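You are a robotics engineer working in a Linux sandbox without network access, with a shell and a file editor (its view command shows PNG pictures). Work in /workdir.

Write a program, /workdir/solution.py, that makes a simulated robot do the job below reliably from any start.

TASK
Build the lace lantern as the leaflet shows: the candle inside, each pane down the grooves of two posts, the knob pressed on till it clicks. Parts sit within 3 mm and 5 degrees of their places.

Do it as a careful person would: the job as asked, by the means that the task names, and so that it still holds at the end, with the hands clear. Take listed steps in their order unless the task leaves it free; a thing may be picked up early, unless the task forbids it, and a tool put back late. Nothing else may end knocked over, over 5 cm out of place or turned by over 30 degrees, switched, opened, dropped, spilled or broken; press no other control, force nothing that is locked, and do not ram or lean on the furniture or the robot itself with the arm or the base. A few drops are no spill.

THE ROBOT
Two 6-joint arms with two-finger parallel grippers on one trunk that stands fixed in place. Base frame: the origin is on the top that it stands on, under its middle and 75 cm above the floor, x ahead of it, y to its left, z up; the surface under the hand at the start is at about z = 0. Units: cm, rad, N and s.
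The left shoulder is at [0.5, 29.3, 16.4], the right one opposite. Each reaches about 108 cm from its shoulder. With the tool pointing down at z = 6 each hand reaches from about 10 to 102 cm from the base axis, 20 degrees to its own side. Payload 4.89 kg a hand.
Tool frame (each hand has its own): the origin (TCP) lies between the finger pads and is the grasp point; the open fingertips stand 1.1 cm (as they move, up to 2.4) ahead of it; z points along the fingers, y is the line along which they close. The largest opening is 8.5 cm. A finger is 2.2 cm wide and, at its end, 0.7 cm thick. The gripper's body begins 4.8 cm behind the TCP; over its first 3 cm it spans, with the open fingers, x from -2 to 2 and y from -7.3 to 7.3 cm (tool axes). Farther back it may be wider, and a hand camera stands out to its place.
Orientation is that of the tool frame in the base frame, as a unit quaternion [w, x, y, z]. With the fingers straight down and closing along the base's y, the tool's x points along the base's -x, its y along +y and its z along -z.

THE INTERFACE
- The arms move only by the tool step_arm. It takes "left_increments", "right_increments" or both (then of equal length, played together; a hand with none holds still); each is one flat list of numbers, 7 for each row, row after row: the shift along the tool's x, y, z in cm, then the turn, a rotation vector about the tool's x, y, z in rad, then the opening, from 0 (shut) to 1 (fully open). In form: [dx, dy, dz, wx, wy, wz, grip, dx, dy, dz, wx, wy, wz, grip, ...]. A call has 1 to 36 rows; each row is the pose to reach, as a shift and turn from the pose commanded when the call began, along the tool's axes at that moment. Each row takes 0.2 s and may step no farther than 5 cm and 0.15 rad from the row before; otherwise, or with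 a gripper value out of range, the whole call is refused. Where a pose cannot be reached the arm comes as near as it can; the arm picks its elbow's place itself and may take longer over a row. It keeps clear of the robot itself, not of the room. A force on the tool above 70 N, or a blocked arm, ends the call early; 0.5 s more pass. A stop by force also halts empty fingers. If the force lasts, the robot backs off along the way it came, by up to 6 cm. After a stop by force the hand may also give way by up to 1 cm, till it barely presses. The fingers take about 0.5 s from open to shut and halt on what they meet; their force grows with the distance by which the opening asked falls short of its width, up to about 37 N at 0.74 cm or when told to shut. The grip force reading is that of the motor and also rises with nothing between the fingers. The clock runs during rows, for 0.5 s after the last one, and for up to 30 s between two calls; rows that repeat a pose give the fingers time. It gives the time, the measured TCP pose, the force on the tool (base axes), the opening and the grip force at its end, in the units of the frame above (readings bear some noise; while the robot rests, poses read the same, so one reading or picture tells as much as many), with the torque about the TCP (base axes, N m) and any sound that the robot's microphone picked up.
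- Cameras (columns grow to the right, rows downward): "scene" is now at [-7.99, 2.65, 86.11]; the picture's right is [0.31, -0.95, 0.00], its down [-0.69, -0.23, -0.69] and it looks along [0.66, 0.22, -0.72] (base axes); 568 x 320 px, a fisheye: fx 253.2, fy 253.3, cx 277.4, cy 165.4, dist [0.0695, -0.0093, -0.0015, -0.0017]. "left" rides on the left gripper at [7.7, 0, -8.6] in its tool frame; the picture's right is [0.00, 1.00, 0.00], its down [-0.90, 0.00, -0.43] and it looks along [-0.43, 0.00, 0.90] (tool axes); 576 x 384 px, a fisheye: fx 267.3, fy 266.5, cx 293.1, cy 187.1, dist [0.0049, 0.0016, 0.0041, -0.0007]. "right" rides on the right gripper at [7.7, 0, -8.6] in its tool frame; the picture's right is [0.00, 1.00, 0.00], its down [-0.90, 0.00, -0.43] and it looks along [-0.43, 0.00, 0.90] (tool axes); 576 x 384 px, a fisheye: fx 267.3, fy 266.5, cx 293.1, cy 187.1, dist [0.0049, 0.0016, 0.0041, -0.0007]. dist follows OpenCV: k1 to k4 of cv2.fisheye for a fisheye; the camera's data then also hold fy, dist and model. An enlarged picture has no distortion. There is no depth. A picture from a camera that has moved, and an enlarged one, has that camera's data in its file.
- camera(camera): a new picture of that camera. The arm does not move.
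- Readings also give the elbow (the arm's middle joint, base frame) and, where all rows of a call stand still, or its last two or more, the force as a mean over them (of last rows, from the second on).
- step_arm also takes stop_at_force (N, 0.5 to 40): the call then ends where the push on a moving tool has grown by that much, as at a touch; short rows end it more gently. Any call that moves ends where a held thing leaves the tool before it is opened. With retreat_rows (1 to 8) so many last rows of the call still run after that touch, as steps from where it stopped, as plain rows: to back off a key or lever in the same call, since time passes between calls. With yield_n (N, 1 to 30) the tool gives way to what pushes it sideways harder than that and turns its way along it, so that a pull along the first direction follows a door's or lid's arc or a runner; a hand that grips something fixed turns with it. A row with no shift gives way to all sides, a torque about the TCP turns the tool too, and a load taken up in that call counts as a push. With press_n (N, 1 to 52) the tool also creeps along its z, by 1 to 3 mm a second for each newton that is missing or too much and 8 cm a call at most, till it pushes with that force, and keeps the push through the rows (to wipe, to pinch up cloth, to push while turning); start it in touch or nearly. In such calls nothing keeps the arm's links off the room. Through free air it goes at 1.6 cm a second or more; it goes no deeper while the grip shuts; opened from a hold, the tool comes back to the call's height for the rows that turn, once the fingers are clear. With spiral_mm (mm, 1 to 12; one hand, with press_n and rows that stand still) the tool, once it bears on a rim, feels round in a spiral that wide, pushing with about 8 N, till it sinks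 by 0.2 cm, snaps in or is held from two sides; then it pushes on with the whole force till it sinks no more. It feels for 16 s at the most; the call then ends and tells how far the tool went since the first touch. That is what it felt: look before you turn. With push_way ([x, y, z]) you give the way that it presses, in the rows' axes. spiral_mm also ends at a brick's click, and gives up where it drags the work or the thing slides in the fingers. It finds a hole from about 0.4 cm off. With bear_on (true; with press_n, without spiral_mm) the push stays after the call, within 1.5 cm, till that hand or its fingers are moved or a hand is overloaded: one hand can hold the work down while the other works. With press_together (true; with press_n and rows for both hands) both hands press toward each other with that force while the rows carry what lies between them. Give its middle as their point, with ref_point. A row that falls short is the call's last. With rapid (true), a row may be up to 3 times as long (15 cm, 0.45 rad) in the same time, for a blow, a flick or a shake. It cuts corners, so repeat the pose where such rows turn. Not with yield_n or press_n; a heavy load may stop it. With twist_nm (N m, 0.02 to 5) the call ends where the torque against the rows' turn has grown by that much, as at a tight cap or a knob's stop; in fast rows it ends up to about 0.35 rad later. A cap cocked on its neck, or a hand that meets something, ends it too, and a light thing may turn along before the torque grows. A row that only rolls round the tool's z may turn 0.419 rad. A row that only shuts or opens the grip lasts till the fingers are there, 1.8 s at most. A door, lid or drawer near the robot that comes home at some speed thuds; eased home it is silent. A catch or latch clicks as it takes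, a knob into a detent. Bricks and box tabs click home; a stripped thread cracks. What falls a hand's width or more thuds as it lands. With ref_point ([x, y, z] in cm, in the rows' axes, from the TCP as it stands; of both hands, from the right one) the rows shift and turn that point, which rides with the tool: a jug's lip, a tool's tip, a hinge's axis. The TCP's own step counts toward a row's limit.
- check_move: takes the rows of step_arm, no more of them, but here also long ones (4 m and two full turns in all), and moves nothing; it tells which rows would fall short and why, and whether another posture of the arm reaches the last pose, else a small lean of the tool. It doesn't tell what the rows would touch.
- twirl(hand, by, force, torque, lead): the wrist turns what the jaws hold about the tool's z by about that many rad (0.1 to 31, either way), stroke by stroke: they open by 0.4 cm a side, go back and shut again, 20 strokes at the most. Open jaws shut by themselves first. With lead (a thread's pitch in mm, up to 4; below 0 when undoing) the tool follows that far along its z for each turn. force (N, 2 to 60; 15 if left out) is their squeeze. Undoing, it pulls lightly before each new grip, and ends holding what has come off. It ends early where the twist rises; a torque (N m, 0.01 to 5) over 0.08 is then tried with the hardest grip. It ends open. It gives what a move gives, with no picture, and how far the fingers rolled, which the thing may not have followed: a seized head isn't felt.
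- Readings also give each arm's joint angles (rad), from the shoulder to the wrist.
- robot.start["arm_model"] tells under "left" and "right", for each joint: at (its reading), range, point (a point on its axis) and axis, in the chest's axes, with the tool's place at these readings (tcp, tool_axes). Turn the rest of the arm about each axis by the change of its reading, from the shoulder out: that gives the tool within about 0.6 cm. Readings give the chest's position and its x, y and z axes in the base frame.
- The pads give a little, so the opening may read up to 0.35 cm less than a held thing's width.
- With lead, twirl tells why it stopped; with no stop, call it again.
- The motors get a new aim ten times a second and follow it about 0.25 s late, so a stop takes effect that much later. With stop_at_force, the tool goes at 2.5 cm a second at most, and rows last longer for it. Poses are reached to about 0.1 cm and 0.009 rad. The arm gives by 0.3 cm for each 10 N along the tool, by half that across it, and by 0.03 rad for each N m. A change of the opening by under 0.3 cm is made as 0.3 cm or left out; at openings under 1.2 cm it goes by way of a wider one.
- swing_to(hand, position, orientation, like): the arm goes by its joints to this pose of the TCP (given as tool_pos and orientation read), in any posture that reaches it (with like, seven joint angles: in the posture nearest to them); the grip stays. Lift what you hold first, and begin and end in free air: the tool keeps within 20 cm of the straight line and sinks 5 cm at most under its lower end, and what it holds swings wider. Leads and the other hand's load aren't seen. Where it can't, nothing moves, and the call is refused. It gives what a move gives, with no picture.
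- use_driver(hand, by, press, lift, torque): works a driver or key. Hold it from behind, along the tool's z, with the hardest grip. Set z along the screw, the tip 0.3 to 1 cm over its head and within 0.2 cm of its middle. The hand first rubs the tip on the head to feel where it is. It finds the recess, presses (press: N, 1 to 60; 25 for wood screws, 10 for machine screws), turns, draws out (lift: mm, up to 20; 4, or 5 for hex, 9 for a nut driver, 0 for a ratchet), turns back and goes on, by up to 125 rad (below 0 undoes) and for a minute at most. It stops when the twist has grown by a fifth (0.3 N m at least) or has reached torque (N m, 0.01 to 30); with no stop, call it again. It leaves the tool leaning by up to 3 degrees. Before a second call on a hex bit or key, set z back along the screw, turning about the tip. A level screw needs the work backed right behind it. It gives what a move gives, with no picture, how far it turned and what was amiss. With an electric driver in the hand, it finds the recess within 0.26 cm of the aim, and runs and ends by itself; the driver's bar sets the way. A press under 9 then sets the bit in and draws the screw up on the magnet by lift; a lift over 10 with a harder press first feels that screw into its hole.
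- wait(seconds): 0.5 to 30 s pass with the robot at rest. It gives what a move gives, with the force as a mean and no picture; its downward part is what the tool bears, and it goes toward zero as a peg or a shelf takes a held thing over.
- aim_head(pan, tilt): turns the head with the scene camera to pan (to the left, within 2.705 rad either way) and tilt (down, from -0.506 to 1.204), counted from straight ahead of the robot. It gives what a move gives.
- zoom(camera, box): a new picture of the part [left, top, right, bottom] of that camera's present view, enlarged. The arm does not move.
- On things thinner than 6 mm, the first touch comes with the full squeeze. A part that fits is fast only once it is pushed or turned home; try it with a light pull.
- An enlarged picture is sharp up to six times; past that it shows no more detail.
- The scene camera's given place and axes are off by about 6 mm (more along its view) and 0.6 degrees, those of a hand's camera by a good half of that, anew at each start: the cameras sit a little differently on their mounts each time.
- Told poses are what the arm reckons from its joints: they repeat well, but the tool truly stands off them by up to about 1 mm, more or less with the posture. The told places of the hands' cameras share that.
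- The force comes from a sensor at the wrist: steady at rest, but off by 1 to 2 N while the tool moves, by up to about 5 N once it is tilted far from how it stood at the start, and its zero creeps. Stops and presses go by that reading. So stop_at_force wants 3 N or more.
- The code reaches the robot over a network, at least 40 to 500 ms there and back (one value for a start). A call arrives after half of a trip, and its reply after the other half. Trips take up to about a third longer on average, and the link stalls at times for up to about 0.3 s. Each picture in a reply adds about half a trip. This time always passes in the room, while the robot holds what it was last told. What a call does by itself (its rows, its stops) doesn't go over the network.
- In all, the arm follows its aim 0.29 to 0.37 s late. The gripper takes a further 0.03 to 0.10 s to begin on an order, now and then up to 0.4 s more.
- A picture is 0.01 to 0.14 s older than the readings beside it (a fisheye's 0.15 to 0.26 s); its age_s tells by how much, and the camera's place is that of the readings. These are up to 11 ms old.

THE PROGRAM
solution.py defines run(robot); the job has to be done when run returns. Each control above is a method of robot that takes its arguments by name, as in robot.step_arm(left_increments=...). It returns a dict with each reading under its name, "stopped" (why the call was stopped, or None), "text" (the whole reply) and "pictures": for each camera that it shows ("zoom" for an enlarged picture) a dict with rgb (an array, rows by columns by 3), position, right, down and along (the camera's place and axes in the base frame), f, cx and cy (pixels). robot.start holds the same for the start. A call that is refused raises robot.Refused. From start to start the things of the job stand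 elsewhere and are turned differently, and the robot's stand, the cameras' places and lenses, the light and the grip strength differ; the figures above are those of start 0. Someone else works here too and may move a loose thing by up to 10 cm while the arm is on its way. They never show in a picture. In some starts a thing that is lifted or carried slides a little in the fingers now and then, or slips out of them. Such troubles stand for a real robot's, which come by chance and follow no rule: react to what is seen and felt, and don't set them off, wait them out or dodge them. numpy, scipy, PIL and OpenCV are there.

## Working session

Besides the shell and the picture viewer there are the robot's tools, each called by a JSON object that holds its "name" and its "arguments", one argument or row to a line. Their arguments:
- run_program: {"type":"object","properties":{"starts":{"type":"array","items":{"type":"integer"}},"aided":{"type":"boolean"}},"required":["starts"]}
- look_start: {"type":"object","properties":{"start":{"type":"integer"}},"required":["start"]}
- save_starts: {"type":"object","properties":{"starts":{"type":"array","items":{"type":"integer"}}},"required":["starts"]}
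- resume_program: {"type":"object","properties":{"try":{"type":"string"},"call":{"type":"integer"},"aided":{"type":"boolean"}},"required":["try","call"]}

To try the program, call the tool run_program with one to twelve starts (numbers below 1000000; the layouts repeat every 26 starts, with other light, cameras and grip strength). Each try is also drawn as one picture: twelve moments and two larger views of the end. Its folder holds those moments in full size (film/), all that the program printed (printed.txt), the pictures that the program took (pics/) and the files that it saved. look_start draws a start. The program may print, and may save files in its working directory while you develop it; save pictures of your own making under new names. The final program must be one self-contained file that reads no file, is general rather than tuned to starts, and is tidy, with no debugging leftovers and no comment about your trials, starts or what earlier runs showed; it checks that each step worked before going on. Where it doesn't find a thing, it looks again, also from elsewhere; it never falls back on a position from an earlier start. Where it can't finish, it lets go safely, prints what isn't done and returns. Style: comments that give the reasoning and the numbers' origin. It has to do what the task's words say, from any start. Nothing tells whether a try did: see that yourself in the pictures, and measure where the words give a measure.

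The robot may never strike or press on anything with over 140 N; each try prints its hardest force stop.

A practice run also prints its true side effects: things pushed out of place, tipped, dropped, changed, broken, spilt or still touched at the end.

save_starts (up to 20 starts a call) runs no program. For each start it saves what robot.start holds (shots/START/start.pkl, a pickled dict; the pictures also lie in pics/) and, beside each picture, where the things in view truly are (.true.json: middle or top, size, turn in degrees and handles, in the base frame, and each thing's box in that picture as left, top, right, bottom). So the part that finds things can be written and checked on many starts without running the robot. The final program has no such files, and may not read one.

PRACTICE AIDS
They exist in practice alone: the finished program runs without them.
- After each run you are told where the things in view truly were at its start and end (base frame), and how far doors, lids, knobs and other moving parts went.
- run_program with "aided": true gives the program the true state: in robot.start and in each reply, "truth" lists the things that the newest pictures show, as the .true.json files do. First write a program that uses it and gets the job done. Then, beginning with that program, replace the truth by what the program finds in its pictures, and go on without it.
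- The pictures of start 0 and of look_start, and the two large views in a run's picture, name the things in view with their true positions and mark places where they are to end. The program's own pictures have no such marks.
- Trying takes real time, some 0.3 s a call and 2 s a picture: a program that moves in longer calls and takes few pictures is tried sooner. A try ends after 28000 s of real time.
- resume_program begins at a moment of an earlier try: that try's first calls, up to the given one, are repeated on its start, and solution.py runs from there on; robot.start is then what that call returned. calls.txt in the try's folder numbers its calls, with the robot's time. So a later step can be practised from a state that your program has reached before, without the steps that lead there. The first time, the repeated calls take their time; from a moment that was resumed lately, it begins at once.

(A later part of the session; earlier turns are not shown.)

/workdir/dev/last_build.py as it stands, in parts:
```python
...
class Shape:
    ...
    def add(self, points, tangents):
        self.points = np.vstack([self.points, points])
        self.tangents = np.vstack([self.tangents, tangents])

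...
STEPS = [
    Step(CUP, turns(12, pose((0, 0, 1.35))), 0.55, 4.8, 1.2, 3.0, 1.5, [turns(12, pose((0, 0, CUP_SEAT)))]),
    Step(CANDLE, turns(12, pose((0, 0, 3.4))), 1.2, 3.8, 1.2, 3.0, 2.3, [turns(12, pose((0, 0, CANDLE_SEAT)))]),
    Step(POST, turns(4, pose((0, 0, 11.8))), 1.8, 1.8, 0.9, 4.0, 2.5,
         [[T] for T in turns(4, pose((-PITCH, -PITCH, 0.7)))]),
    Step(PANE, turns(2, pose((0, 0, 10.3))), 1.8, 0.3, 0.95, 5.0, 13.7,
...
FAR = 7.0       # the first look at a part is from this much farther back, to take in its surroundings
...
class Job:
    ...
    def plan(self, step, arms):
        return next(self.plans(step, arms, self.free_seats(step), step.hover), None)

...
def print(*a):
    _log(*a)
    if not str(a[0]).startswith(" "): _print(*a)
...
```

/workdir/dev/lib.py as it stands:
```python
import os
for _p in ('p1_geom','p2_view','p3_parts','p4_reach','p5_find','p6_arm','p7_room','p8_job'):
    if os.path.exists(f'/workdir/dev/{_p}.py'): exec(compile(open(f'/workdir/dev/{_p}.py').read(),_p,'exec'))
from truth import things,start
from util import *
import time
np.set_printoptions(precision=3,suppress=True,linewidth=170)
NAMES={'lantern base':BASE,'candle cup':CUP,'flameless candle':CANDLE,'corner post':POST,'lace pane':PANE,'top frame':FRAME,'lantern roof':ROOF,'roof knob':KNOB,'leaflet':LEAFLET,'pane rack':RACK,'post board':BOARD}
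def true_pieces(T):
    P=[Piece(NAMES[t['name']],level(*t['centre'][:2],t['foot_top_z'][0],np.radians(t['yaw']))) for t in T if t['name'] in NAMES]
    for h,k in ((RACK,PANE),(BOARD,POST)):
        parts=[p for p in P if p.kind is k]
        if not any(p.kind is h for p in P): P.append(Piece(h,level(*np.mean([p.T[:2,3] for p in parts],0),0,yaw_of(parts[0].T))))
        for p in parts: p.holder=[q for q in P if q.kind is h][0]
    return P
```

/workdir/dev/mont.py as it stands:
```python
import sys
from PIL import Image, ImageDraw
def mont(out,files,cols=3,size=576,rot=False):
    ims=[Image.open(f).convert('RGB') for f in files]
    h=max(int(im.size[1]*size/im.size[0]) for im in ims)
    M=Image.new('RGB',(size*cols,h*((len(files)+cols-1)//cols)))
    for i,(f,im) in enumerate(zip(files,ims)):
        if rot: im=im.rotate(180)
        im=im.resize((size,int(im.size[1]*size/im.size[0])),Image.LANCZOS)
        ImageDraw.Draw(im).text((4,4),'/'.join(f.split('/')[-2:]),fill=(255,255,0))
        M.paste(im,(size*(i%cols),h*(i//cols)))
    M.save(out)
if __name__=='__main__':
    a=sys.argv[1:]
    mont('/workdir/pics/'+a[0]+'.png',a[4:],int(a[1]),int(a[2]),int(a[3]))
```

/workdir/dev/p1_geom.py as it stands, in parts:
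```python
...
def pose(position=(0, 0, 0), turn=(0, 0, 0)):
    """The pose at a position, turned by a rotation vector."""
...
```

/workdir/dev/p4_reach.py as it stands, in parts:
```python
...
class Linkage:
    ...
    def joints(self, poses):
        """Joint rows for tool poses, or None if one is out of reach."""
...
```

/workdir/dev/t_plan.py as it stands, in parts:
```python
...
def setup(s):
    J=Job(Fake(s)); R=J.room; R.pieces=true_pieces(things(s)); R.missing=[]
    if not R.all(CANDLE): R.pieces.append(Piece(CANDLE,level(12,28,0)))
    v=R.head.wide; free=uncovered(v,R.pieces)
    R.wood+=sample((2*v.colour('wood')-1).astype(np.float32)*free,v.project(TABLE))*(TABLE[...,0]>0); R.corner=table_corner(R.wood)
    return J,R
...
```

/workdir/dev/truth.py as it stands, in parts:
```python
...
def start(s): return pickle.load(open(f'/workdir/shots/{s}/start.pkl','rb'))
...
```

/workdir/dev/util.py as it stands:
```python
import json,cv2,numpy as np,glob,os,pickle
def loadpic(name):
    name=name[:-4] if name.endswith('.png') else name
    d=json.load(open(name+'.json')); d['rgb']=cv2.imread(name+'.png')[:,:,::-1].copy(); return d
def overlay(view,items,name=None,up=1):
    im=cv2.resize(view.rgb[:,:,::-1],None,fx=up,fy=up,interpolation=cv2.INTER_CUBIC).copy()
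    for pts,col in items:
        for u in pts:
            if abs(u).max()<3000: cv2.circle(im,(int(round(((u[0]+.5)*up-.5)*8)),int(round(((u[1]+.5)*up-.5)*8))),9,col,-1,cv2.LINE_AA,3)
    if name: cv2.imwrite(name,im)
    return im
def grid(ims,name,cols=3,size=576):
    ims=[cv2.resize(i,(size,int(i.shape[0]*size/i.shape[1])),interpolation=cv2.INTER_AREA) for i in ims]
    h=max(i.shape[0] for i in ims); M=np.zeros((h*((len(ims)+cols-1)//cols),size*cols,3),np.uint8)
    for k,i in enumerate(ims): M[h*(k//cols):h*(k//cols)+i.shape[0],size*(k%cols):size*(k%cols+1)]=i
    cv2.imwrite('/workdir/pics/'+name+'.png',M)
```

```bash
cd /workdir/runs; for r in 015_start2 015_start0 015_start4; do echo == $r; grep -B3 "Trying again" $r/log.txt | grep -v "^--" | grep -v "leaflet\|scan " | cut -c1-170 | head -40; done; echo; tail -22 015_start3/log.txt | cut -c1-330; grep -h touched 015*/log.txt | cut -c1-100
```

```text
== 015_start2
  83.7 c61   loc#28 p25 candlex1 fit 0.02 col -0.18 d [-0.31  0.73 -0.  ] [0. 0. 0.] -> [12.60 27.92 -0.04 yaw 0.0 tilt 0.0]
  83.7 c63   loc#29 p27 candlex1 fit 0.77 col 0.87 d [0.3  0.28 0.02] [0. 0. 0.] -> [8.30 29.78 0.02 yaw 0.0 tilt 0.0]
  83.7 c63 Trying again: the candle isn't where it was.
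 130.6 c91   loc#41 p34 postx1 fit 0.72 col 0.40 d [ 0.04 -0.04  0.05] [0. 0. 6.] -> [14.78 6.20 0.83 yaw -106.8 tilt 0.0]
 130.6 c93   loc#42 p36 post boardx5 fit 0.76 col 0.57 d [0.74 0.03 0.04] [   0.    0. -161.] -> [18.57 8.23 0.04 yaw 73.3 tilt 0.0]
 130.6 c93 Trying again: the post isn't where it was.
 142.7 c105   loc#47 p44 post boardx5 fit 0.75 col 0.90 d [0.11 0.5  0.04] [ 0.  0. 75.] -> [18.57 8.29 0.04 yaw 73.1 tilt 0.0]
 142.7 c105 Trying again: the post board isn't where it was.
 159.1 c120   loc#53 p53 post boardx5 fit 0.72 col 0.94 d [ 0.33 -0.1   0.01] [  0.   0. -44.] -> [18.68 8.30 0.01 yaw 73.1 tilt 0.0]
 159.1 c120 Trying again: the post isn't where it was.
 474.2 c301   loc#136 p96 framex1 fit 0.74 col 0.92 d [ 0.04  0.01 -0.04] [-4.  3. -2.] -> [30.36 -11.38 18.92 yaw 11.5 tilt 0.5]
 474.2 c301   loc#137 p96 framex1 fit 0.74 col 0.92 d [ 0. -0. -0.] [ 1.  2. -0.] -> [30.36 -11.39 18.92 yaw 11.5 tilt 0.6]
 474.2 c301   loc#138 p96 basex11 fit 0.25 col 0.67 d [-0.   -0.03  0.  ] [-0. -0. -1.] -> [30.47 -11.35 -0.00 yaw 11.2 tilt 0.0]
 474.2 c301 Trying again: the lantern isn't where it was.
== 015_start0
 149.8 c93   loc#41 p35 post boardx5 fit 0.79 col 0.94 d [-0.23 -0.37  0.08] [   0.    0. -110.] -> [15.57 8.07 0.08 yaw 35.0 tilt 0.0]
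 149.8 c93 Trying again: the post isn't where it was.
 160.0 c99   loc#43 p37 postx1 fit 0.68 col 0.20 d [ 0.03 -0.04  0.02] [ 0.  0. -2.] -> [14.85 3.78 0.83 yaw -54.9 tilt 0.0]
 160.0 c101   loc#44 p39 post boardx5 fit 0.75 col 0.51 d [ 0.09 -0.04  0.03] [   0.    0. -227.] -> [15.59 8.04 0.03 yaw 35.1 tilt 0.0]
 160.0 c101 Trying again: the post isn't where it was.
 175.4 c114   loc#48 p46 post boardx5 fit 0.77 col 0.87 d [-0.12 -0.37 -0.06] [   0.    0. -107.] -> [15.65 8.15 -0.06 yaw 35.1 tilt 0.0]
 175.4 c114 Trying again: the post isn't where it was.
 295.8 c192   loc#86 p73 post boardx2 fit 0.77 col 0.80 d [ 1.17  0.79 -0.08] [  0.   0. 130.] -> [15.68 8.24 -0.08 yaw 34.9 tilt 0.0]
 295.8 c192 Trying again: the post board isn't where it was.
 311.3 c207   loc#94 p84 post boardx2 fit 0.10 col 0.00 d [1.72 1.84 0.02] [   0.    0. -197.] -> [22.46 62.83 0.02 yaw 9.3 tilt 0.0]
 316.5 c211   loc#95 p86 post boardx2 fit 0.47 col 0.80 d [ 0.81  0.73 -0.02] [  0.   0. 367.] -> [12.10 13.12 -0.02 yaw 124.2 tilt 0.0]
 316.5 c211 Trying again: the post board isn't where it was.
 336.7 c232   loc#106 p101 post boardx2 fit 0.12 col 0.00 d [-0.49  1.4  -0.01] [  0.   0. 177.] -> [8.42 7.57 -0.01 yaw -116.1 tilt 0.0]
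 336.7 c233   loc#107 p102 post boardx2 fit 0.47 col 0.51 d [0.13 0.57 0.06] [ 0.  0. 27.] -> [10.55 4.70 0.06 yaw -56.0 tilt 0.0]
 336.7 c233 Trying again: the post board isn't where it was.
 401.8 c295   loc#141 p148 post boardx2 fit 0.22 col 0.40 d [ 0.26 -0.6   0.01] [   0.    0. -173.] -> [13.58 4.85 0.01 yaw -26.1 tilt 0.0]
 409.1 c299   loc#142 p150 post boardx2 fit 0.56 col 0.67 d [-0.25  0.65  0.06] [  0.   0. 319.] -> [15.61 8.07 0.06 yaw 32.0 tilt 0.0]
 409.1 c299 Trying again: the post board isn't where it was.
 443.4 c330   loc#156 p171 post boardx2 fit 0.19 col 0.80 d [0.52 0.84 0.01] [  0.   0. 264.] -> [7.87 11.24 0.01 yaw -173.0 tilt 0.0]
 443.4 c331   loc#157 p172 post boardx2 fit 0.71 col 0.80 d [-0.02 -0.4  -0.04] [  0.   0. 128.] -> [15.67 8.14 -0.04 yaw 34.8 tilt 0.0]
 443.4 c331 Trying again: the post board isn't where it was.
== 015_start4
 101.5 c72   loc#35 p26 postx1 fit 0.71 col 0.00 d [-0.03  0.04  0.02] [0. 0. 5.] -> [17.43 7.18 0.80 yaw -163.3 tilt 0.0]
 101.5 c74   loc#36 p28 post boardx5 fit 0.74 col 0.52 d [ 0.44 -0.89  0.03] [ 0.  0. 51.] -> [13.64 9.24 0.03 yaw 16.7 tilt 0.0]
 101.5 c74 Trying again: the post isn't where it was.
 108.5 c80   loc#38 p30 postx1 fit 0.70 col 0.16 d [-0.02  0.1   0.05] [0. 0. 3.] -> [17.42 7.16 0.78 yaw -163.4 tilt 0.0]
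 108.5 c82   loc#39 p32 post boardx5 fit 0.71 col 0.61 d [ 0.42 -0.89  0.01] [ 0.  0. 50.] -> [13.62 9.24 0.01 yaw 16.6 tilt 0.0]
 108.5 c82 Trying again: the post isn't where it was.
 121.6 c96   loc#44 p40 post boardx5 fit 0.71 col 0.92 d [ 0.16 -0.32 -0.15] [  0.   0. -69.] -> [13.76 9.26 -0.15 yaw 16.7 tilt 0.0]
 121.6 c96 Trying again: the post isn't where it was.
 192.6 c150   loc#71 p60 post boardx3 fit 0.44 col 0.40 d [-0.85 -0.7   0.05] [   0.    0. -363.] -> [9.92 1.72 0.05 yaw -71.4 tilt 0.0]
 197.8 c154   loc#72 p62 post boardx3 fit 0.50 col 0.89 d [-0.19  0.05 -0.01] [   0.    0. -164.] -> [8.20 7.54 -0.01 yaw -163.1 tilt 0.0]
 197.8 c154 Trying again: the post board isn't where it was.
 209.2 c168   loc#79 p72 post boardx3 fit 0.25 col 0.72 d [ 0.74 -0.63 -0.05] [   0.    0. -144.] -> [12.97 10.01 -0.05 yaw 33.0 tilt 0.0]
 216.3 c172   loc#80 p74 post boardx3 fit 0.70 col 0.80 d [0.61 0.01 0.04] [  0.   0. 174.] -> [13.60 9.08 0.04 yaw 16.9 tilt 0.0]
 216.3 c172 Trying again: the post board isn't where it was.
 293.1 c251   loc#121 p122 post boardx2 fit 0.32 col 0.37 d [-1.23  0.31  0.01] [  0.   0. 177.] -> [9.03 14.75 0.01 yaw 168.3 tilt 0.0]
 293.1 c252   loc#122 p123 post boardx2 fit 0.70 col 0.80 d [ 1.03  0.71 -0.06] [  0.   0. 290.] -> [13.53 9.21 -0.06 yaw 16.6 tilt 0.0]
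 293.1 c252 Trying again: the post board isn't where it was.
 503.7 c382   loc#179 p157 framex1 fit 0.11 col 0.82 d [ 1.01 -0.57 -0.02] [  0.   0. 230.] -> [52.15 24.82 -0.02 yaw 33.8 tilt 0.0]
 503.7 c384   loc#180 p159 framex1 fit 0.79 col 0.94 d [-0.13 -0.04  0.05] [  0.   0. -36.] -> [51.96 24.37 0.05 yaw 52.9 tilt 0.0]
 503.7 c384 Trying again: the frame isn't where it was.
 528.2 c399   loc#183 p162 framex1 fit 0.72 col 0.79 d [0.05 0.02 0.04] [3. 1. 3.] -> [32.26 -2.34 18.83 yaw 29.9 tilt 0.5]
 528.2 c399   loc#184 p162 framex1 fit 0.72 col 0.79 d [ 0.01  0.   -0.02] [2. 2. 0.] -> [32.26 -2.33 18.83 yaw 29.9 tilt 0.6]
 528.2 c399   loc#185 p162 basex11 fit 0.28 col 0.58 d [0.04 0.03 0.  ] [ 0. -0. -1.] -> [32.27 -2.40 0.00 yaw 30.0 tilt 0.0]
 528.2 c399 Trying again: the lantern isn't where it was.

  45.4 c42 calibrate left
  49.2 c45   loc#28 p33 basex1 fit 0.89 col 0.66 d [-0.19 -0.   -0.38] [-1. -3.  2.] -> [7.50 -15.68 -0.38 yaw 47.8 tilt 0.2]
  54.8 c48   loc#29 p34 basex1 fit 0.89 col 0.68 d [ 0.27  0.02 -0.4 ] [-4.  2. -0.] -> [7.67 -15.47 -0.40 yaw 47.8 tilt 0.3]
  60.9 c51   loc#30 p35 basex1 fit 0.89 col 0.62 d [-0.15 -0.25 -0.44] [3. 1. 0.] -> [7.75 -15.75 -0.44 yaw 47.8 tilt 0.2]
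  64.0 c54   loc#31 p36 basex1 fit 0.89 col 0.65 d [ 0.02  0.02 -0.44] [3. 1. 0.] -> [7.75 -15.73 -0.44 yaw 47.8 tilt 0.2]
  64.0 c54 mount [-0.12  0.34 -0.29] [1.2  1.14 1.02] [7.66 -15.63 0.00 yaw 47.8 tilt 0.0]
  64.0 c54 fetch cup left [1.83 24.14 2.85 yaw -90.0 tilt 14.3]
  75.5 c57 Trying again: the left arm stopped short (None).
  75.5 c57 fetch cup left [1.83 24.14 2.85 yaw -90.0 tilt 14.3]
  75.5 c58   CHECK left hand would fall short: row 5, 6, 7, 8, 9, 10, 11 (row 5: the arm would meet the robot's body; short by 2.0 cm and 0.017 rad; another posture of the arm reaches the last pose)
  75.5 c58 Trying again: the left arm can't take that way.
  75.5 c58 fetch cup left [1.83 24.14 2.85 yaw -90.0 tilt 14.3]
  75.5 c59   CHECK left hand would fall short: row 5, 6, 7, 8, 9, 10, 11 (row 5: the arm would meet the robot's body; short by 2.0 cm and 0.017 rad; another posture of the arm reaches the last pose)
  75.5 c59 Trying again: the left arm can't take that way.
  75.5 c59 fetch cup left [1.83 24.14 2.85 yaw -90.0 tilt 14.3]
  75.5 c60   CHECK left hand would fall short: row 5, 6, 7, 8, 9, 10, 11 (row 5: the arm would meet the robot's body; short by 2.0 cm and 0.017 rad; another posture of the arm reaches the last pose)
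  75.5 c60 Trying again: the left arm can't take that way.
  75.5 c60 fetch cup left [1.83 24.14 2.85 yaw -90.0 tilt 14.3]
  75.5 c61   CHECK left hand would fall short: row 5, 6, 7, 8, 9, 10, 11 (row 5: the arm would meet the robot's body; short by 2.0 cm and 0.017 rad; another posture of the arm reaches the last pose)
  75.5 c61 Trying again: the left arm can't take that way.
  75.5 c61 Not done: five tries at the cup failed.
  75.5 c61 END real 49 cpu 9 pics 36
  63.1 c41    touched True proud -0.01 off [0.05 0.06] force [-0.1 -1.   1.3]
 130.1 c77    touched True proud 0.10 off [-0.02  0.01] force [-0.3 -1.2  1.4]
 205.2 c131    touched True proud 0.12 off [-0.01  0.02] force [-0.1  0.2  1.3]
 239.9 c151    touched True proud 0.09 off [0.04 0.  ] force [0.5 0.5 1.1]
 271.2 c171    touched True proud 0.05 off [-0.06  0.03] force [-0.4  0.6  1. ]
  64.0 c48    touched True proud -0.00 off [0.   0.02] force [0.7 0.1 0.9]
 118.7 c82    touched True proud 0.14 off [-0.08  0.1 ] force [-0.2 -0.1  0.6]
 190.3 c137    touched True proud 0.11 off [-0.02 -0.01] force [0.4 0.9 0.9]
 222.7 c157    touched True proud 0.08 off [-0.04 -0.04] force [-0.4  0.6  0.9]
 254.7 c177    touched True proud 0.07 off [ 0.04 -0.02] force [0.3 0.4 0.7]
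 290.3 c197    touched True proud 0.08 off [-0.05  0.  ] force [-0.2  0.3  1.5]
 330.1 c219    touched True proud 0.06 off [-0.01 -0.02] force [0.2 0.5 1. ]
 370.1 c241    touched True proud 0.06 off [-0.01  0.04] force [0.4 0.  1.5]
 409.9 c263    touched True proud 0.14 off [-0.04  0.02] force [0.  0.6 0.6]
 450.9 c285    touched True proud 0.08 off [0.05 0.04] force [-0.1  0.3  0.9]
  64.6 c43    touched True proud 0.03 off [ 0.04 -0.04] force [1.1 0.2 1.4]
  91.5 c63    touched True proud 0.01 off [-0.06  0.  ] force [0.7 0.2 1.3]
 147.8 c113    touched True proud 0.10 off [ 0.   -0.02] force [ 0.1 -0.4  0.9]
 179.0 c133    touched True proud 0.00 off [ 0.   -0.04] force [0.2 0.6 1.1]
 242.3 c189    touched True proud 0.03 off [-0.02 -0.02] force [-0.1 -0.5  1. ]
 324.1 c270    touched True proud 1.37 off [-0.06  0.06] force [ 0.1 -1.   0.7]
 332.1 c275    touched True proud 0.06 off [0.03 0.11] force [ 0.  -0.9  1.3]
 369.3 c297    touched True proud 0.01 off [-0.04  0.01] force [0.1 0.  1.7]
 405.7 c319    touched True proud 0.06 off [-0.08  0.03] force [-0.4 -0.6  1.5]
 441.1 c341    touched True proud 0.03 off [0.04 0.02] force [-0.3 -0.3  1.7]
 477.4 c363    touched True proud -0.01 off [0.07 0.03] force [ 0.4 -0.4  1.7]
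```

```bash
cd /workdir/dev; python3 mont.py m1 4 480 0 ../runs/015_start2/L138.jpg ../runs/015_start2/L137.jpg ../runs/015_start4/L185.jpg ../runs/015_start4/L035.jpg ../runs/015_start2/L132.jpg ../runs/015_start2/L130.jpg ../runs/015_start2/L120.jpg ../runs/015_start4/L179.jpg; grep -n "" ../runs/015_start3/log.txt | head -50 | cut -c1-170
```

```text
1:   1.4 c1 scan scene missing ['leaflet', 'base', 'frame', 'pane rack', 'post board', 'roof', 'candle', 'cup', 'knob']
2:   1.4 c3   loc#1 p2 leafletx1 fit 0.64 col 0.69 d [-1.47 -0.69 -0.06] [ 0.  0. 21.] -> [56.06 3.83 -0.06 yaw -78.6 tilt 0.0]
3:   1.4 c4   loc#2 p3 basex1 fit 0.31 col 0.56 d [-0.46 -0.63 -0.03] [  0.   0. -53.] -> [34.54 -48.13 -0.03 yaw -3.1 tilt 0.0]
4:   1.4 c5   loc#3 p4 framex1 fit 0.38 col 0.94 d [ 0.4  -0.06  0.09] [ 0.  0. 83.] -> [32.40 17.94 0.09 yaw 4.7 tilt 0.0]
5:   1.4 c6   loc#4 p5 pane rackx5 fit 0.15 col 0.62 d [-0.58 -0.45  0.03] [ 0.  0. 29.] -> [31.62 -25.12 0.03 yaw 22.3 tilt 0.0]
6:   1.4 c7   loc#5 p6 pane rackx5 fit 0.14 col 0.35 d [-1.98  1.12  0.01] [   0.    0. -174.] -> [22.30 -26.88 0.01 yaw 3.8 tilt 0.0]
7:   1.4 c8   loc#6 p7 pane rackx5 fit 0.12 col 0.27 d [ 0.06  0.66 -0.01] [   0.    0. -207.] -> [14.48 62.66 -0.01 yaw -5.0 tilt 0.0]
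8:   1.4 c9   loc#7 p8 post boardx5 fit 0.25 col 0.33 d [-1.59 -0.77 -0.01] [ 0.  0. 88.] -> [19.79 12.72 -0.01 yaw 25.6 tilt 0.0]
9:   1.4 c10   loc#8 p9 post boardx5 fit 0.12 col 0.49 d [-2.01  0.99  0.01] [ 0.  0. 29.] -> [25.42 15.67 0.01 yaw 49.8 tilt 0.0]
10:   1.4 c11   loc#9 p10 post boardx5 fit 0.40 col 0.79 d [1.12 0.26 0.13] [ 0.  0. 98.] -> [18.08 12.90 0.13 yaw 12.5 tilt 0.0]
11:   1.4 c12   loc#10 p11 roofx1 fit 0.48 col 0.93 d [-0.28 -0.1  -0.01] [  0.   0. -48.] -> [36.60 -47.28 -0.01 yaw 86.6 tilt 0.0]
12:   1.4 c13   loc#11 p12 candlex1 fit 0.70 col 0.87 d [-0.2  -0.25  0.02] [0. 0. 0.] -> [22.80 -3.25 0.02 yaw 0.0 tilt 0.0]
13:   1.4 c14   loc#12 p13 cupx1 fit 0.51 col 0.90 d [-0.17 -0.48  0.01] [0. 0. 0.] -> [1.83 24.52 0.01 yaw 0.0 tilt 0.0]
14:   1.4 c15   loc#13 p14 knobx1 fit 0.61 col 0.83 d [-0.56 -0.12  0.  ] [0. 0. 0.] -> [39.94 -18.62 0.00 yaw 0.0 tilt 0.0]
15:  15.1 c17 scan left missing ['base', 'frame', 'pane rack', 'post board']
16:  15.1 c19   loc#14 p16 basex1 fit 0.85 col 0.82 d [-0.65 -0.08 -0.38] [ 0.  0. -8.] -> [7.63 -15.54 -0.38 yaw 47.7 tilt 0.0]
17:  15.1 c20   loc#15 p17 framex1 fit 0.82 col 0.94 d [ 0.1   0.52 -0.29] [ 0.  0. 98.] -> [30.60 17.52 -0.29 yaw 5.6 tilt 0.0]
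18:  15.1 c21   loc#16 p18 pane rackx5 fit 0.23 col 0.43 d [-0.29 -0.5   0.  ] [ 0.  0. 90.] -> [26.83 -28.06 0.00 yaw 18.9 tilt 0.0]
19:  15.1 c22   loc#17 p19 pane rackx5 fit 0.26 col 0.00 d [-2.07  1.57  0.01] [   0.    0. -176.] -> [16.62 -29.96 0.01 yaw 3.7 tilt 0.0]
20:  21.9 c24 scan left missing ['pane rack', 'post board']
21:  21.9 c26   loc#18 p21 pane rackx5 fit 0.22 col 0.30 d [-0.37 -1.62 -0.08] [ 0.  0. 69.] -> [27.22 -29.65 -0.08 yaw 24.6 tilt 0.0]
22:  21.9 c27   loc#19 p22 pane rackx5 fit 0.17 col 0.05 d [-0.02  1.12 -0.04] [   0.    0. -116.] -> [32.21 -33.42 -0.04 yaw 7.1 tilt 0.0]
23:  21.9 c28   loc#20 p23 pane rackx5 fit 0.08 col 0.07 d [-0.55 -0.59 -0.01] [  0.   0. 172.] -> [20.02 57.35 -0.01 yaw 16.7 tilt 0.0]
24:  21.9 c28 scan scene missing ['pane rack', 'post board']
25:  21.9 c30   loc#21 p25 pane rackx5 fit 0.17 col 0.63 d [-0.33 -0.32 -0.03] [ 0.  0. 48.] -> [31.76 -24.89 -0.03 yaw 16.5 tilt 0.0]
26:  21.9 c31   loc#22 p26 pane rackx5 fit 0.17 col 0.40 d [-0.38 -0.96  0.01] [   0.    0. -211.] -> [24.35 -28.52 0.01 yaw 1.7 tilt 0.0]
27:  21.9 c32   loc#23 p27 pane rackx5 fit 0.16 col 0.20 d [ 0.58 -0.88 -0.02] [   0.    0. -209.] -> [15.08 61.12 -0.02 yaw -12.0 tilt 0.0]
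28:  21.9 c33   loc#24 p28 post boardx5 fit 0.23 col 0.18 d [-1.92 -1.19  0.02] [   0.    0. -145.] -> [19.09 11.94 0.02 yaw 26.1 tilt 0.0]
29:  21.9 c34   loc#25 p29 post boardx5 fit 0.41 col 0.79 d [ 1.68 -0.02 -0.02] [  0.   0. 103.] -> [17.67 12.69 -0.02 yaw 12.8 tilt 0.0]
30:  32.7 c36 scan left missing ['pane rack', 'post board']
31:  32.7 c38   loc#26 p31 pane rackx5 fit 0.73 col 0.97 d [-0.02  0.11 -0.34] [ 0.  0. 10.] -> [28.90 -27.56 -0.34 yaw 110.6 tilt 0.0]
32:  32.7 c39   loc#27 p32 post boardx5 fit 0.72 col 0.84 d [ 0.57 -0.87 -0.21] [  0.   0. 113.] -> [16.67 12.21 -0.21 yaw 13.4 tilt 0.0]
33:  45.4 c42 calibrate left
34:  49.2 c45   loc#28 p33 basex1 fit 0.89 col 0.66 d [-0.19 -0.   -0.38] [-1. -3.  2.] -> [7.50 -15.68 -0.38 yaw 47.8 tilt 0.2]
35:  54.8 c48   loc#29 p34 basex1 fit 0.89 col 0.68 d [ 0.27  0.02 -0.4 ] [-4.  2. -0.] -> [7.67 -15.47 -0.40 yaw 47.8 tilt 0.3]
36:  60.9 c51   loc#30 p35 basex1 fit 0.89 col 0.62 d [-0.15 -0.25 -0.44] [3. 1. 0.] -> [7.75 -15.75 -0.44 yaw 47.8 tilt 0.2]
37:  64.0 c54   loc#31 p36 basex1 fit 0.89 col 0.65 d [ 0.02  0.02 -0.44] [3. 1. 0.] -> [7.75 -15.73 -0.44 yaw 47.8 tilt 0.2]
38:  64.0 c54 mount [-0.12  0.34 -0.29] [1.2  1.14 1.02] [7.66 -15.63 0.00 yaw 47.8 tilt 0.0]
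39:  64.0 c54 fetch cup left [1.83 24.14 2.85 yaw -90.0 tilt 14.3]
40:  75.5 c57 Trying again: the left arm stopped short (None).
41:  75.5 c57 fetch cup left [1.83 24.14 2.85 yaw -90.0 tilt 14.3]
42:  75.5 c58   CHECK left hand would fall short: row 5, 6, 7, 8, 9, 10, 11 (row 5: the arm would meet the robot's body; short by 2.0 cm and 0.017 rad; another posture of
43:  75.5 c58 Trying again: the left arm can't take that way.
44:  75.5 c58 fetch cup left [1.83 24.14 2.85 yaw -90.0 tilt 14.3]
45:  75.5 c59   CHECK left hand would fall short: row 5, 6, 7, 8, 9, 10, 11 (row 5: the arm would meet the robot's body; short by 2.0 cm and 0.017 rad; another posture of
46:  75.5 c59 Trying again: the left arm can't take that way.
47:  75.5 c59 fetch cup left [1.83 24.14 2.85 yaw -90.0 tilt 14.3]
48:  75.5 c60   CHECK left hand would fall short: row 5, 6, 7, 8, 9, 10, 11 (row 5: the arm would meet the robot's body; short by 2.0 cm and 0.017 rad; another posture of
49:  75.5 c60 Trying again: the left arm can't take that way.
50:  75.5 c60 fetch cup left [1.83 24.14 2.85 yaw -90.0 tilt 14.3]
```

View /workdir/pics/m1.png

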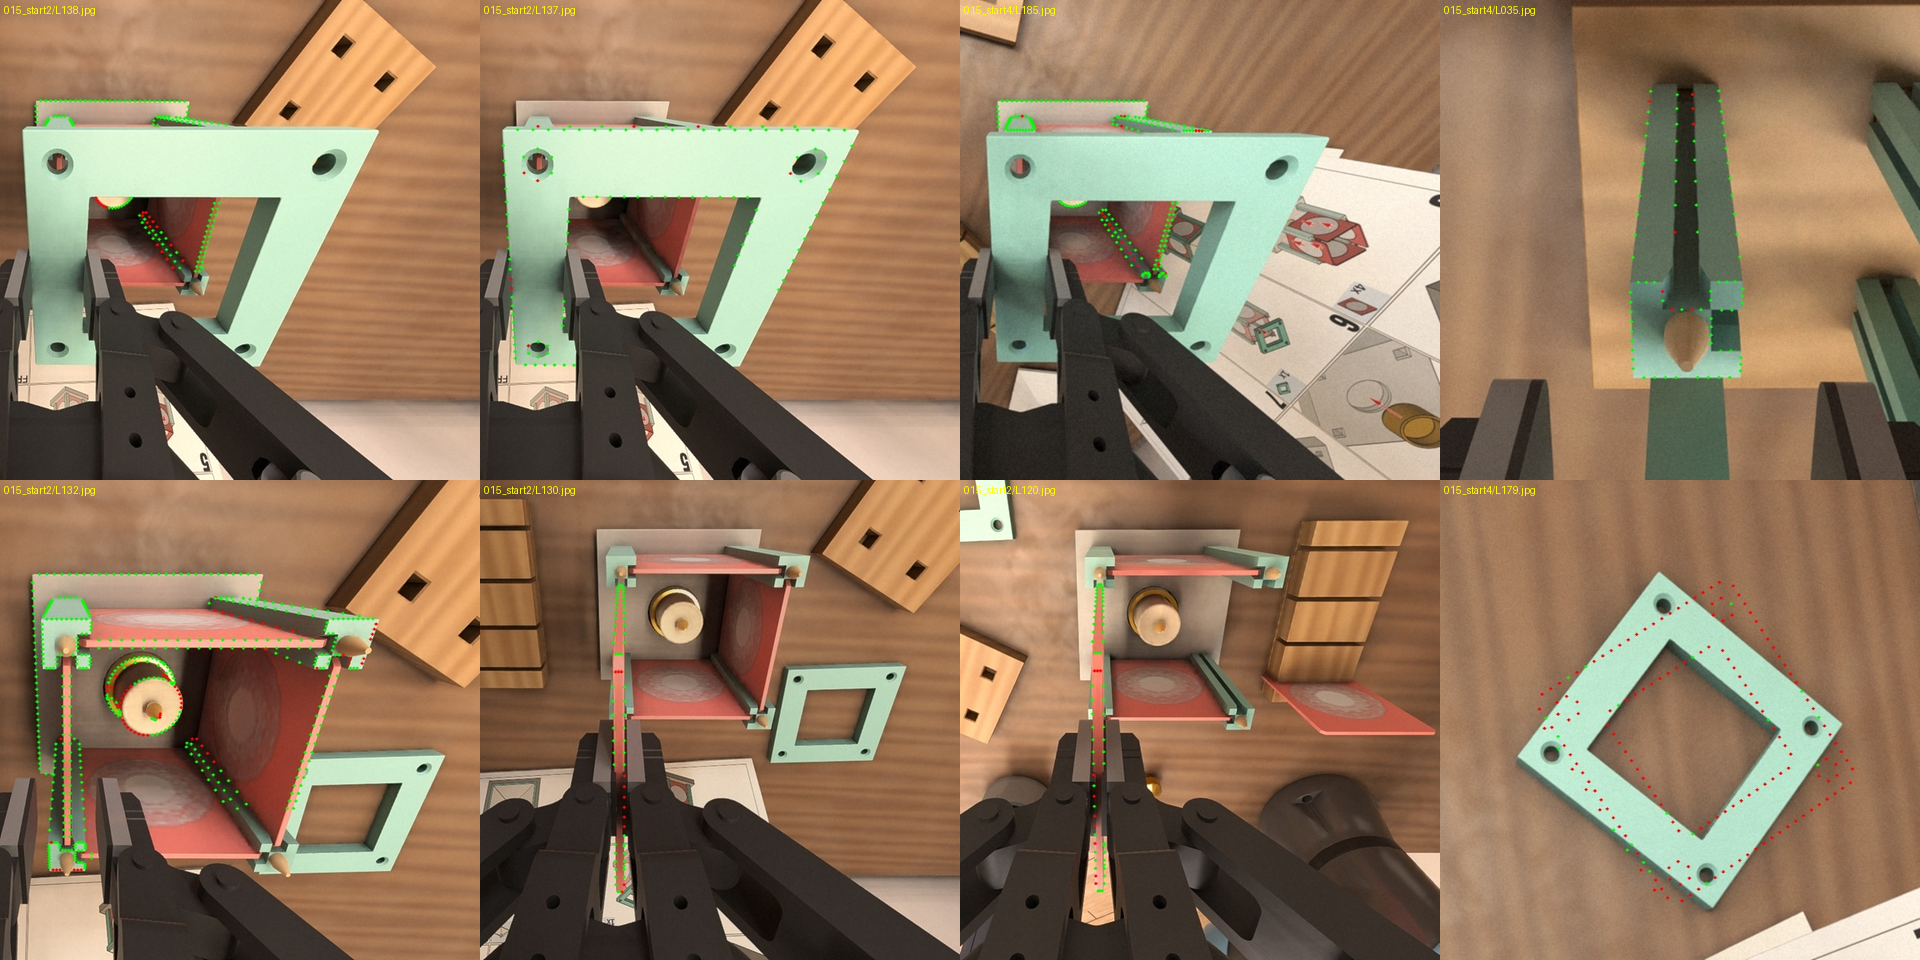

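View /workdir/runs/015_start3/film.png

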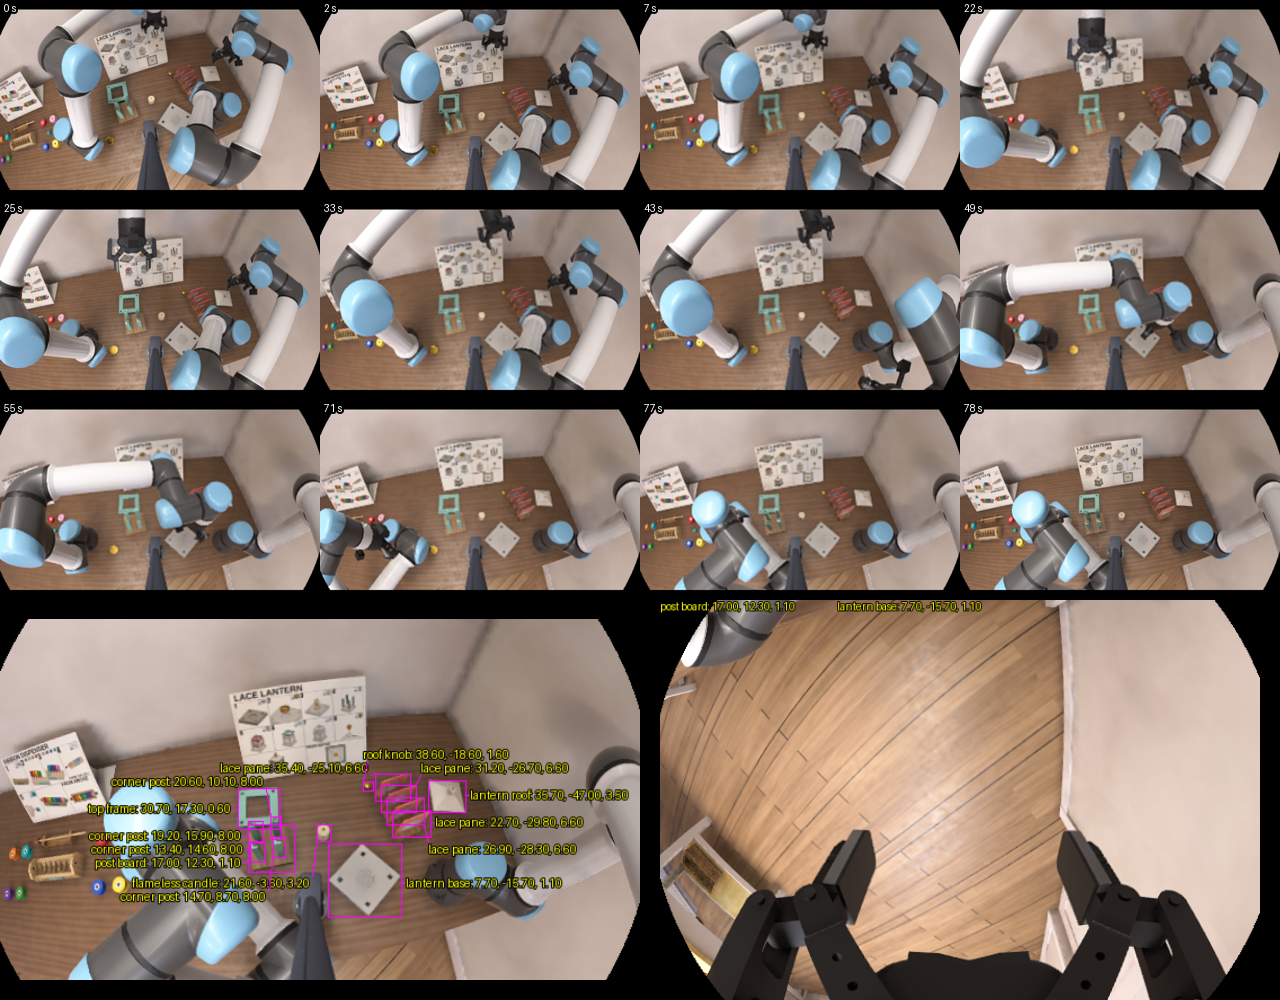

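```bash
cd /workdir/dev; cat > t_x.py <<'EOF'
exec(open('/workdir/dev/t_plan.py').read().split("if __name__")[0])
for s in range(26):
    S=start(s); print(s,np.add(S["chest position"],S["arm_model"]["left"]["point"][0]),np.add(S["chest position"],S["arm_model"]["right"]["point"][0]),end=' | ')
    if s%3==2: print()
J,R=setup(3); a=R.arms[0]; print(a.linkage.root)
J.builders=[a]
p=J.plan(STEPS[0],[a]); T=p.piece.T@p.grasp
for b in (0,p.step.back,p.step.back+FAR): print(a.linkage.joints(T@pose((0,0,-b))))
print(S['arm_model']['left']['range'])
EOF
python3 t_x.py; sed -n 54,62p ../runs/015_start3/calls.txt
```

```text
0 [ 6.   42.02 16.4 ] [  6.   -41.98  16.4 ] | 1 [ 6.01 42.   16.39] [  6.01 -42.    16.39] | 2 [ 5.99 42.02 16.41] [  5.99 -41.98  16.41] | 
3 [ 6.01 42.   16.41] [  6.01 -42.    16.41] | 4 [ 6.   42.   16.39] [  6.   -42.    16.39] | 5 [ 6.   41.98 16.39] [  6.   -42.02  16.39] | 
6 [ 6.   42.01 16.39] [  6.   -41.99  16.39] | 7 [ 6.   42.01 16.39] [  6.   -41.99  16.39] | 8 [ 6.01 41.99 16.4 ] [  6.01 -42.01  16.4 ] | 
9 [ 5.99 42.   16.41] [  5.99 -42.    16.41] | 10 [ 6.   42.   16.39] [  6.   -42.    16.39] | 11 [ 6.   42.01 16.41] [  6.   -41.99  16.41] | 
12 [ 6.01 42.   16.4 ] [  6.01 -42.    16.4 ] | 13 [ 6.   42.01 16.4 ] [  6.   -41.99  16.4 ] | 14 [ 5.99 41.99 16.39] [  5.99 -42.01  16.39] | 
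15 [ 6.01 41.99 16.38] [  6.01 -42.01  16.38] | 16 [ 6.01 41.99 16.41] [  6.01 -42.01  16.41] | 17 [ 6.   42.01 16.41] [  6.   -41.99  16.41] | 
18 [ 6.   42.01 16.42] [  6.   -41.99  16.42] | 19 [ 6.   42.   16.41] [  6.   -42.    16.41] | 20 [ 6.01 42.01 16.39] [  6.01 -41.99  16.39] | 
21 [ 6.01 41.99 16.41] [  6.01 -42.01  16.41] | 22 [ 5.99 42.   16.39] [  5.99 -42.    16.39] | 23 [ 5.99 41.99 16.39] [  5.99 -42.01  16.39] | 
24 [ 5.98 42.01 16.4 ] [  5.98 -41.99  16.4 ] | 25 [ 5.99 42.   16.4 ] [  5.99 -42.    16.4 ] | [ 6.01 42.   16.41]
[[ 1.359 -0.391  2.743  2.171  1.744 -0.755]]
[[ 1.378 -0.451  2.687  2.052  1.741 -0.736]]
[[ 1.427 -0.534  2.516  1.789  1.731 -0.686]]
[[-2.96706, 2.96706], [-1.65806, 1.95477], [0.0, 0.0], [0.03491, 2.86234], [-1.15192, 4.76475], [-2.96706, 2.96706], [-3.05433, 3.05433]]
54 64.4 s zoom
55 65.3 s check_move
56 71.3 s step_arm
57 75.5 s step_arm
58 76.1 s check_move
59 76.6 s check_move
60 77.1 s check_move
61 77.6 s check_move
```

```bash
cd /workdir; cat > solution.py <<'EOF'
def run(robot):
    print({k:v for k,v in robot.start.items() if k.startswith("left") or k=="stopped"}); print(list(robot.start))
    import os
    print(os.getcwd(), os.path.exists("/workdir/dev/lib.py"), __name__)
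EOF
```

```text
(no output)
```

{"name": "resume_program", "arguments": {
  "try": "015_start3",
  "call": 56
}}

```text
start 3: the program ran to its end; ended at 72 s after 0 calls; force stops 0; side effects: none; picture: runs/016_start3/film.png
truly, at the start (base frame, cm): lantern base middle [7.7, -15.7, 1.1], turned 48.0 degrees; candle cup middle [0.8, 23.6, 0.9], turned -62.0 degrees; flameless candle middle [21.6, -3.6, 3.2], turned -98.0 degrees; corner post middle [13.4, 14.6, 8.0], turned -77.0 degrees; lace pane middle [22.7, -29.8, 6.6], turned -70.0 degrees; corner post middle [19.2, 15.9, 8.0], turned 13.0 degrees; lace pane middle [26.9, -28.3, 6.6], turned -70.0 degrees; corner post middle [14.7, 8.7, 8.0], turned -77.0 degrees; lace pane middle [31.2, -26.7, 6.6], turned -70.0 degrees; corner post middle [20.6, 10.1, 8.0], turned -167.0 degrees; lace pane middle [35.4, -25.1, 6.6], turned -70.0 degrees; top frame middle [30.7, 17.3, 0.6], turned -85.0 degrees; lantern roof middle [35.7, -47.0, 3.5], turned 88.0 degrees; roof knob middle [38.6, -18.6, 1.6], turned -121.0 degrees; leaflet middle [54.1, 3.3, 13.3], turned -78.0 degrees; pane rack middle [29.1, -27.5, 1.5], turned -70.0 degrees
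truly, at the end (base frame, cm): lantern base middle [7.7, -15.7, 1.1], turned 48.0 degrees; candle cup middle [0.8, 23.6, 0.9], turned -62.0 degrees; flameless candle middle [21.6, -3.6, 3.2], turned -98.0 degrees; corner post middle [13.4, 14.6, 8.0], turned -77.0 degrees; lace pane middle [22.7, -29.8, 6.6], turned -70.0 degrees; corner post middle [19.2, 15.9, 8.0], turned 13.0 degrees; lace pane middle [26.9, -28.3, 6.6], turned -70.0 degrees; corner post middle [14.7, 8.7, 8.0], turned -77.0 degrees; lace pane middle [31.2, -26.7, 6.6], turned -70.0 degrees; corner post middle [20.6, 10.1, 8.0], turned -167.0 degrees; lace pane middle [35.4, -25.1, 6.6], turned -70.0 degrees; top frame middle [30.7, 17.3, 0.6], turned -85.0 degrees; lantern roof middle [35.7, -47.0, 3.5], turned 88.0 degrees; roof knob middle [38.6, -18.6, 1.6], turned -121.0 degrees; post board middle [17.0, 12.3, 1.1], turned -77.0 degrees
{'stopped': None, 'left_tool_pos': [-2.25, 31.55, 33.89], 'left_orientation': [0.047, 0.372, 0.927, 0.004], 'left_contact_force': [-0.1, 0.2, 0.0], 'left_moment': [-0.04, -0.01, 0.0], 'left_width': 7.24, 'left_gripper_force': 0.0, 'left_joint angles': [0.464, -1.3, 0.0, 2.028, 0.82, 1.587, -0.298], 'left_elbow': [-30.92, 59.68, 27.79], "left joints allow a turn about the tool's z of": [3.491, -2.618]}
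['stopped', 'text', 'clock', 'left_tool_pos', 'left_orientation', 'left_contact_force', 'left_moment', 'left_width', 'left_gripper_force', 'left_joint angles', 'left_elbow', 'right_tool_pos', 'right_orientation', 'right_contact_force', 'right_moment', 'right_width', 'right_gripper_force', 'right_joint angles', 'right_elbow', "left joints allow a turn about the tool's z of", 'chest position', 'chest axes', 'head pan, tilt', 'pictures', 'arm_model']
/workdir/runs/016_start3 True <run_path>
```

{"name": "resume_program", "arguments": {
  "try": "015_start3",
  "call": 57
}}

```text
start 3: the program ran to its end; ended at 76 s after 0 calls; force stops 0; side effects: none; picture: runs/017_start3/film.png
truly, at the start (base frame, cm): lantern base middle [7.7, -15.7, 1.1], turned 48.0 degrees; candle cup middle [0.8, 23.6, 0.9], turned -62.0 degrees; flameless candle middle [21.6, -3.6, 3.2], turned -98.0 degrees; corner post middle [13.4, 14.6, 8.0], turned -77.0 degrees; lace pane middle [22.7, -29.8, 6.6], turned -70.0 degrees; corner post middle [19.2, 15.9, 8.0], turned 13.0 degrees; lace pane middle [26.9, -28.3, 6.6], turned -70.0 degrees; corner post middle [14.7, 8.7, 8.0], turned -77.0 degrees; lace pane middle [31.2, -26.7, 6.6], turned -70.0 degrees; corner post middle [20.6, 10.1, 8.0], turned -167.0 degrees; lace pane middle [35.4, -25.1, 6.6], turned -70.0 degrees; top frame middle [30.7, 17.3, 0.6], turned -85.0 degrees; lantern roof middle [35.7, -47.0, 3.5], turned 88.0 degrees; roof knob middle [38.6, -18.6, 1.6], turned -121.0 degrees; leaflet middle [54.1, 3.3, 13.3], turned -78.0 degrees; pane rack middle [29.1, -27.5, 1.5], turned -70.0 degrees
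truly, at the end (base frame, cm): lantern base middle [7.7, -15.7, 1.1], turned 48.0 degrees; candle cup middle [0.8, 23.6, 0.9], turned -62.0 degrees; flameless candle middle [21.6, -3.6, 3.2], turned -98.0 degrees; corner post middle [13.4, 14.6, 8.0], turned -77.0 degrees; lace pane middle [22.7, -29.8, 6.6], turned -70.0 degrees; corner post middle [19.2, 15.9, 8.0], turned 13.0 degrees; lace pane middle [26.9, -28.3, 6.6], turned -70.0 degrees; corner post middle [14.7, 8.7, 8.0], turned -77.0 degrees; lace pane middle [31.2, -26.7, 6.6], turned -70.0 degrees; corner post middle [20.6, 10.1, 8.0], turned -167.0 degrees; lace pane middle [35.4, -25.1, 6.6], turned -70.0 degrees; top frame middle [30.7, 17.3, 0.6], turned -85.0 degrees; lantern roof middle [35.7, -47.0, 3.5], turned 88.0 degrees; roof knob middle [38.6, -18.6, 1.6], turned -121.0 degrees; post board middle [17.0, 12.3, 1.1], turned -77.0 degrees
{'stopped': None, 'left_tool_pos': [1.21, 23.16, 31.74], 'left_orientation': [0.066, -0.574, 0.812, 0.082], 'left_contact_force': [-0.8, 0.1, 0.0], 'left_moment': [-0.02, -0.1, -0.03], 'left_width': 7.24, 'left_gripper_force': 0.0, 'left_joint angles': [-0.78, -1.567, 0.0, 1.883, 0.475, 1.71, 0.44], 'left_elbow': [-23.72, 11.58, 16.59], 'left hand out of reach, approached as far as the arm can': "row 16 (row 16: the arm would meet the robot's body; short by 0.4 cm and 0.087 rad)", "left joints allow a turn about the tool's z of": [3.491, -2.618]}
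['stopped', 'text', 'clock', 'left_tool_pos', 'left_orientation', 'left_contact_force', 'left_moment', 'left_width', 'left_gripper_force', 'left_joint angles', 'left_elbow', 'left hand out of reach, approached as far as the arm can', 'right_tool_pos', 'right_orientation', 'right_contact_force', 'right_moment', 'right_width', 'right_gripper_force', 'right_joint angles', 'right_elbow', "left joints allow a turn about the tool's z of", 'chest position', 'chest axes', 'head pan, tilt', 'pictures', 'arm_model']
/workdir/runs/017_start3 True <run_path>
```

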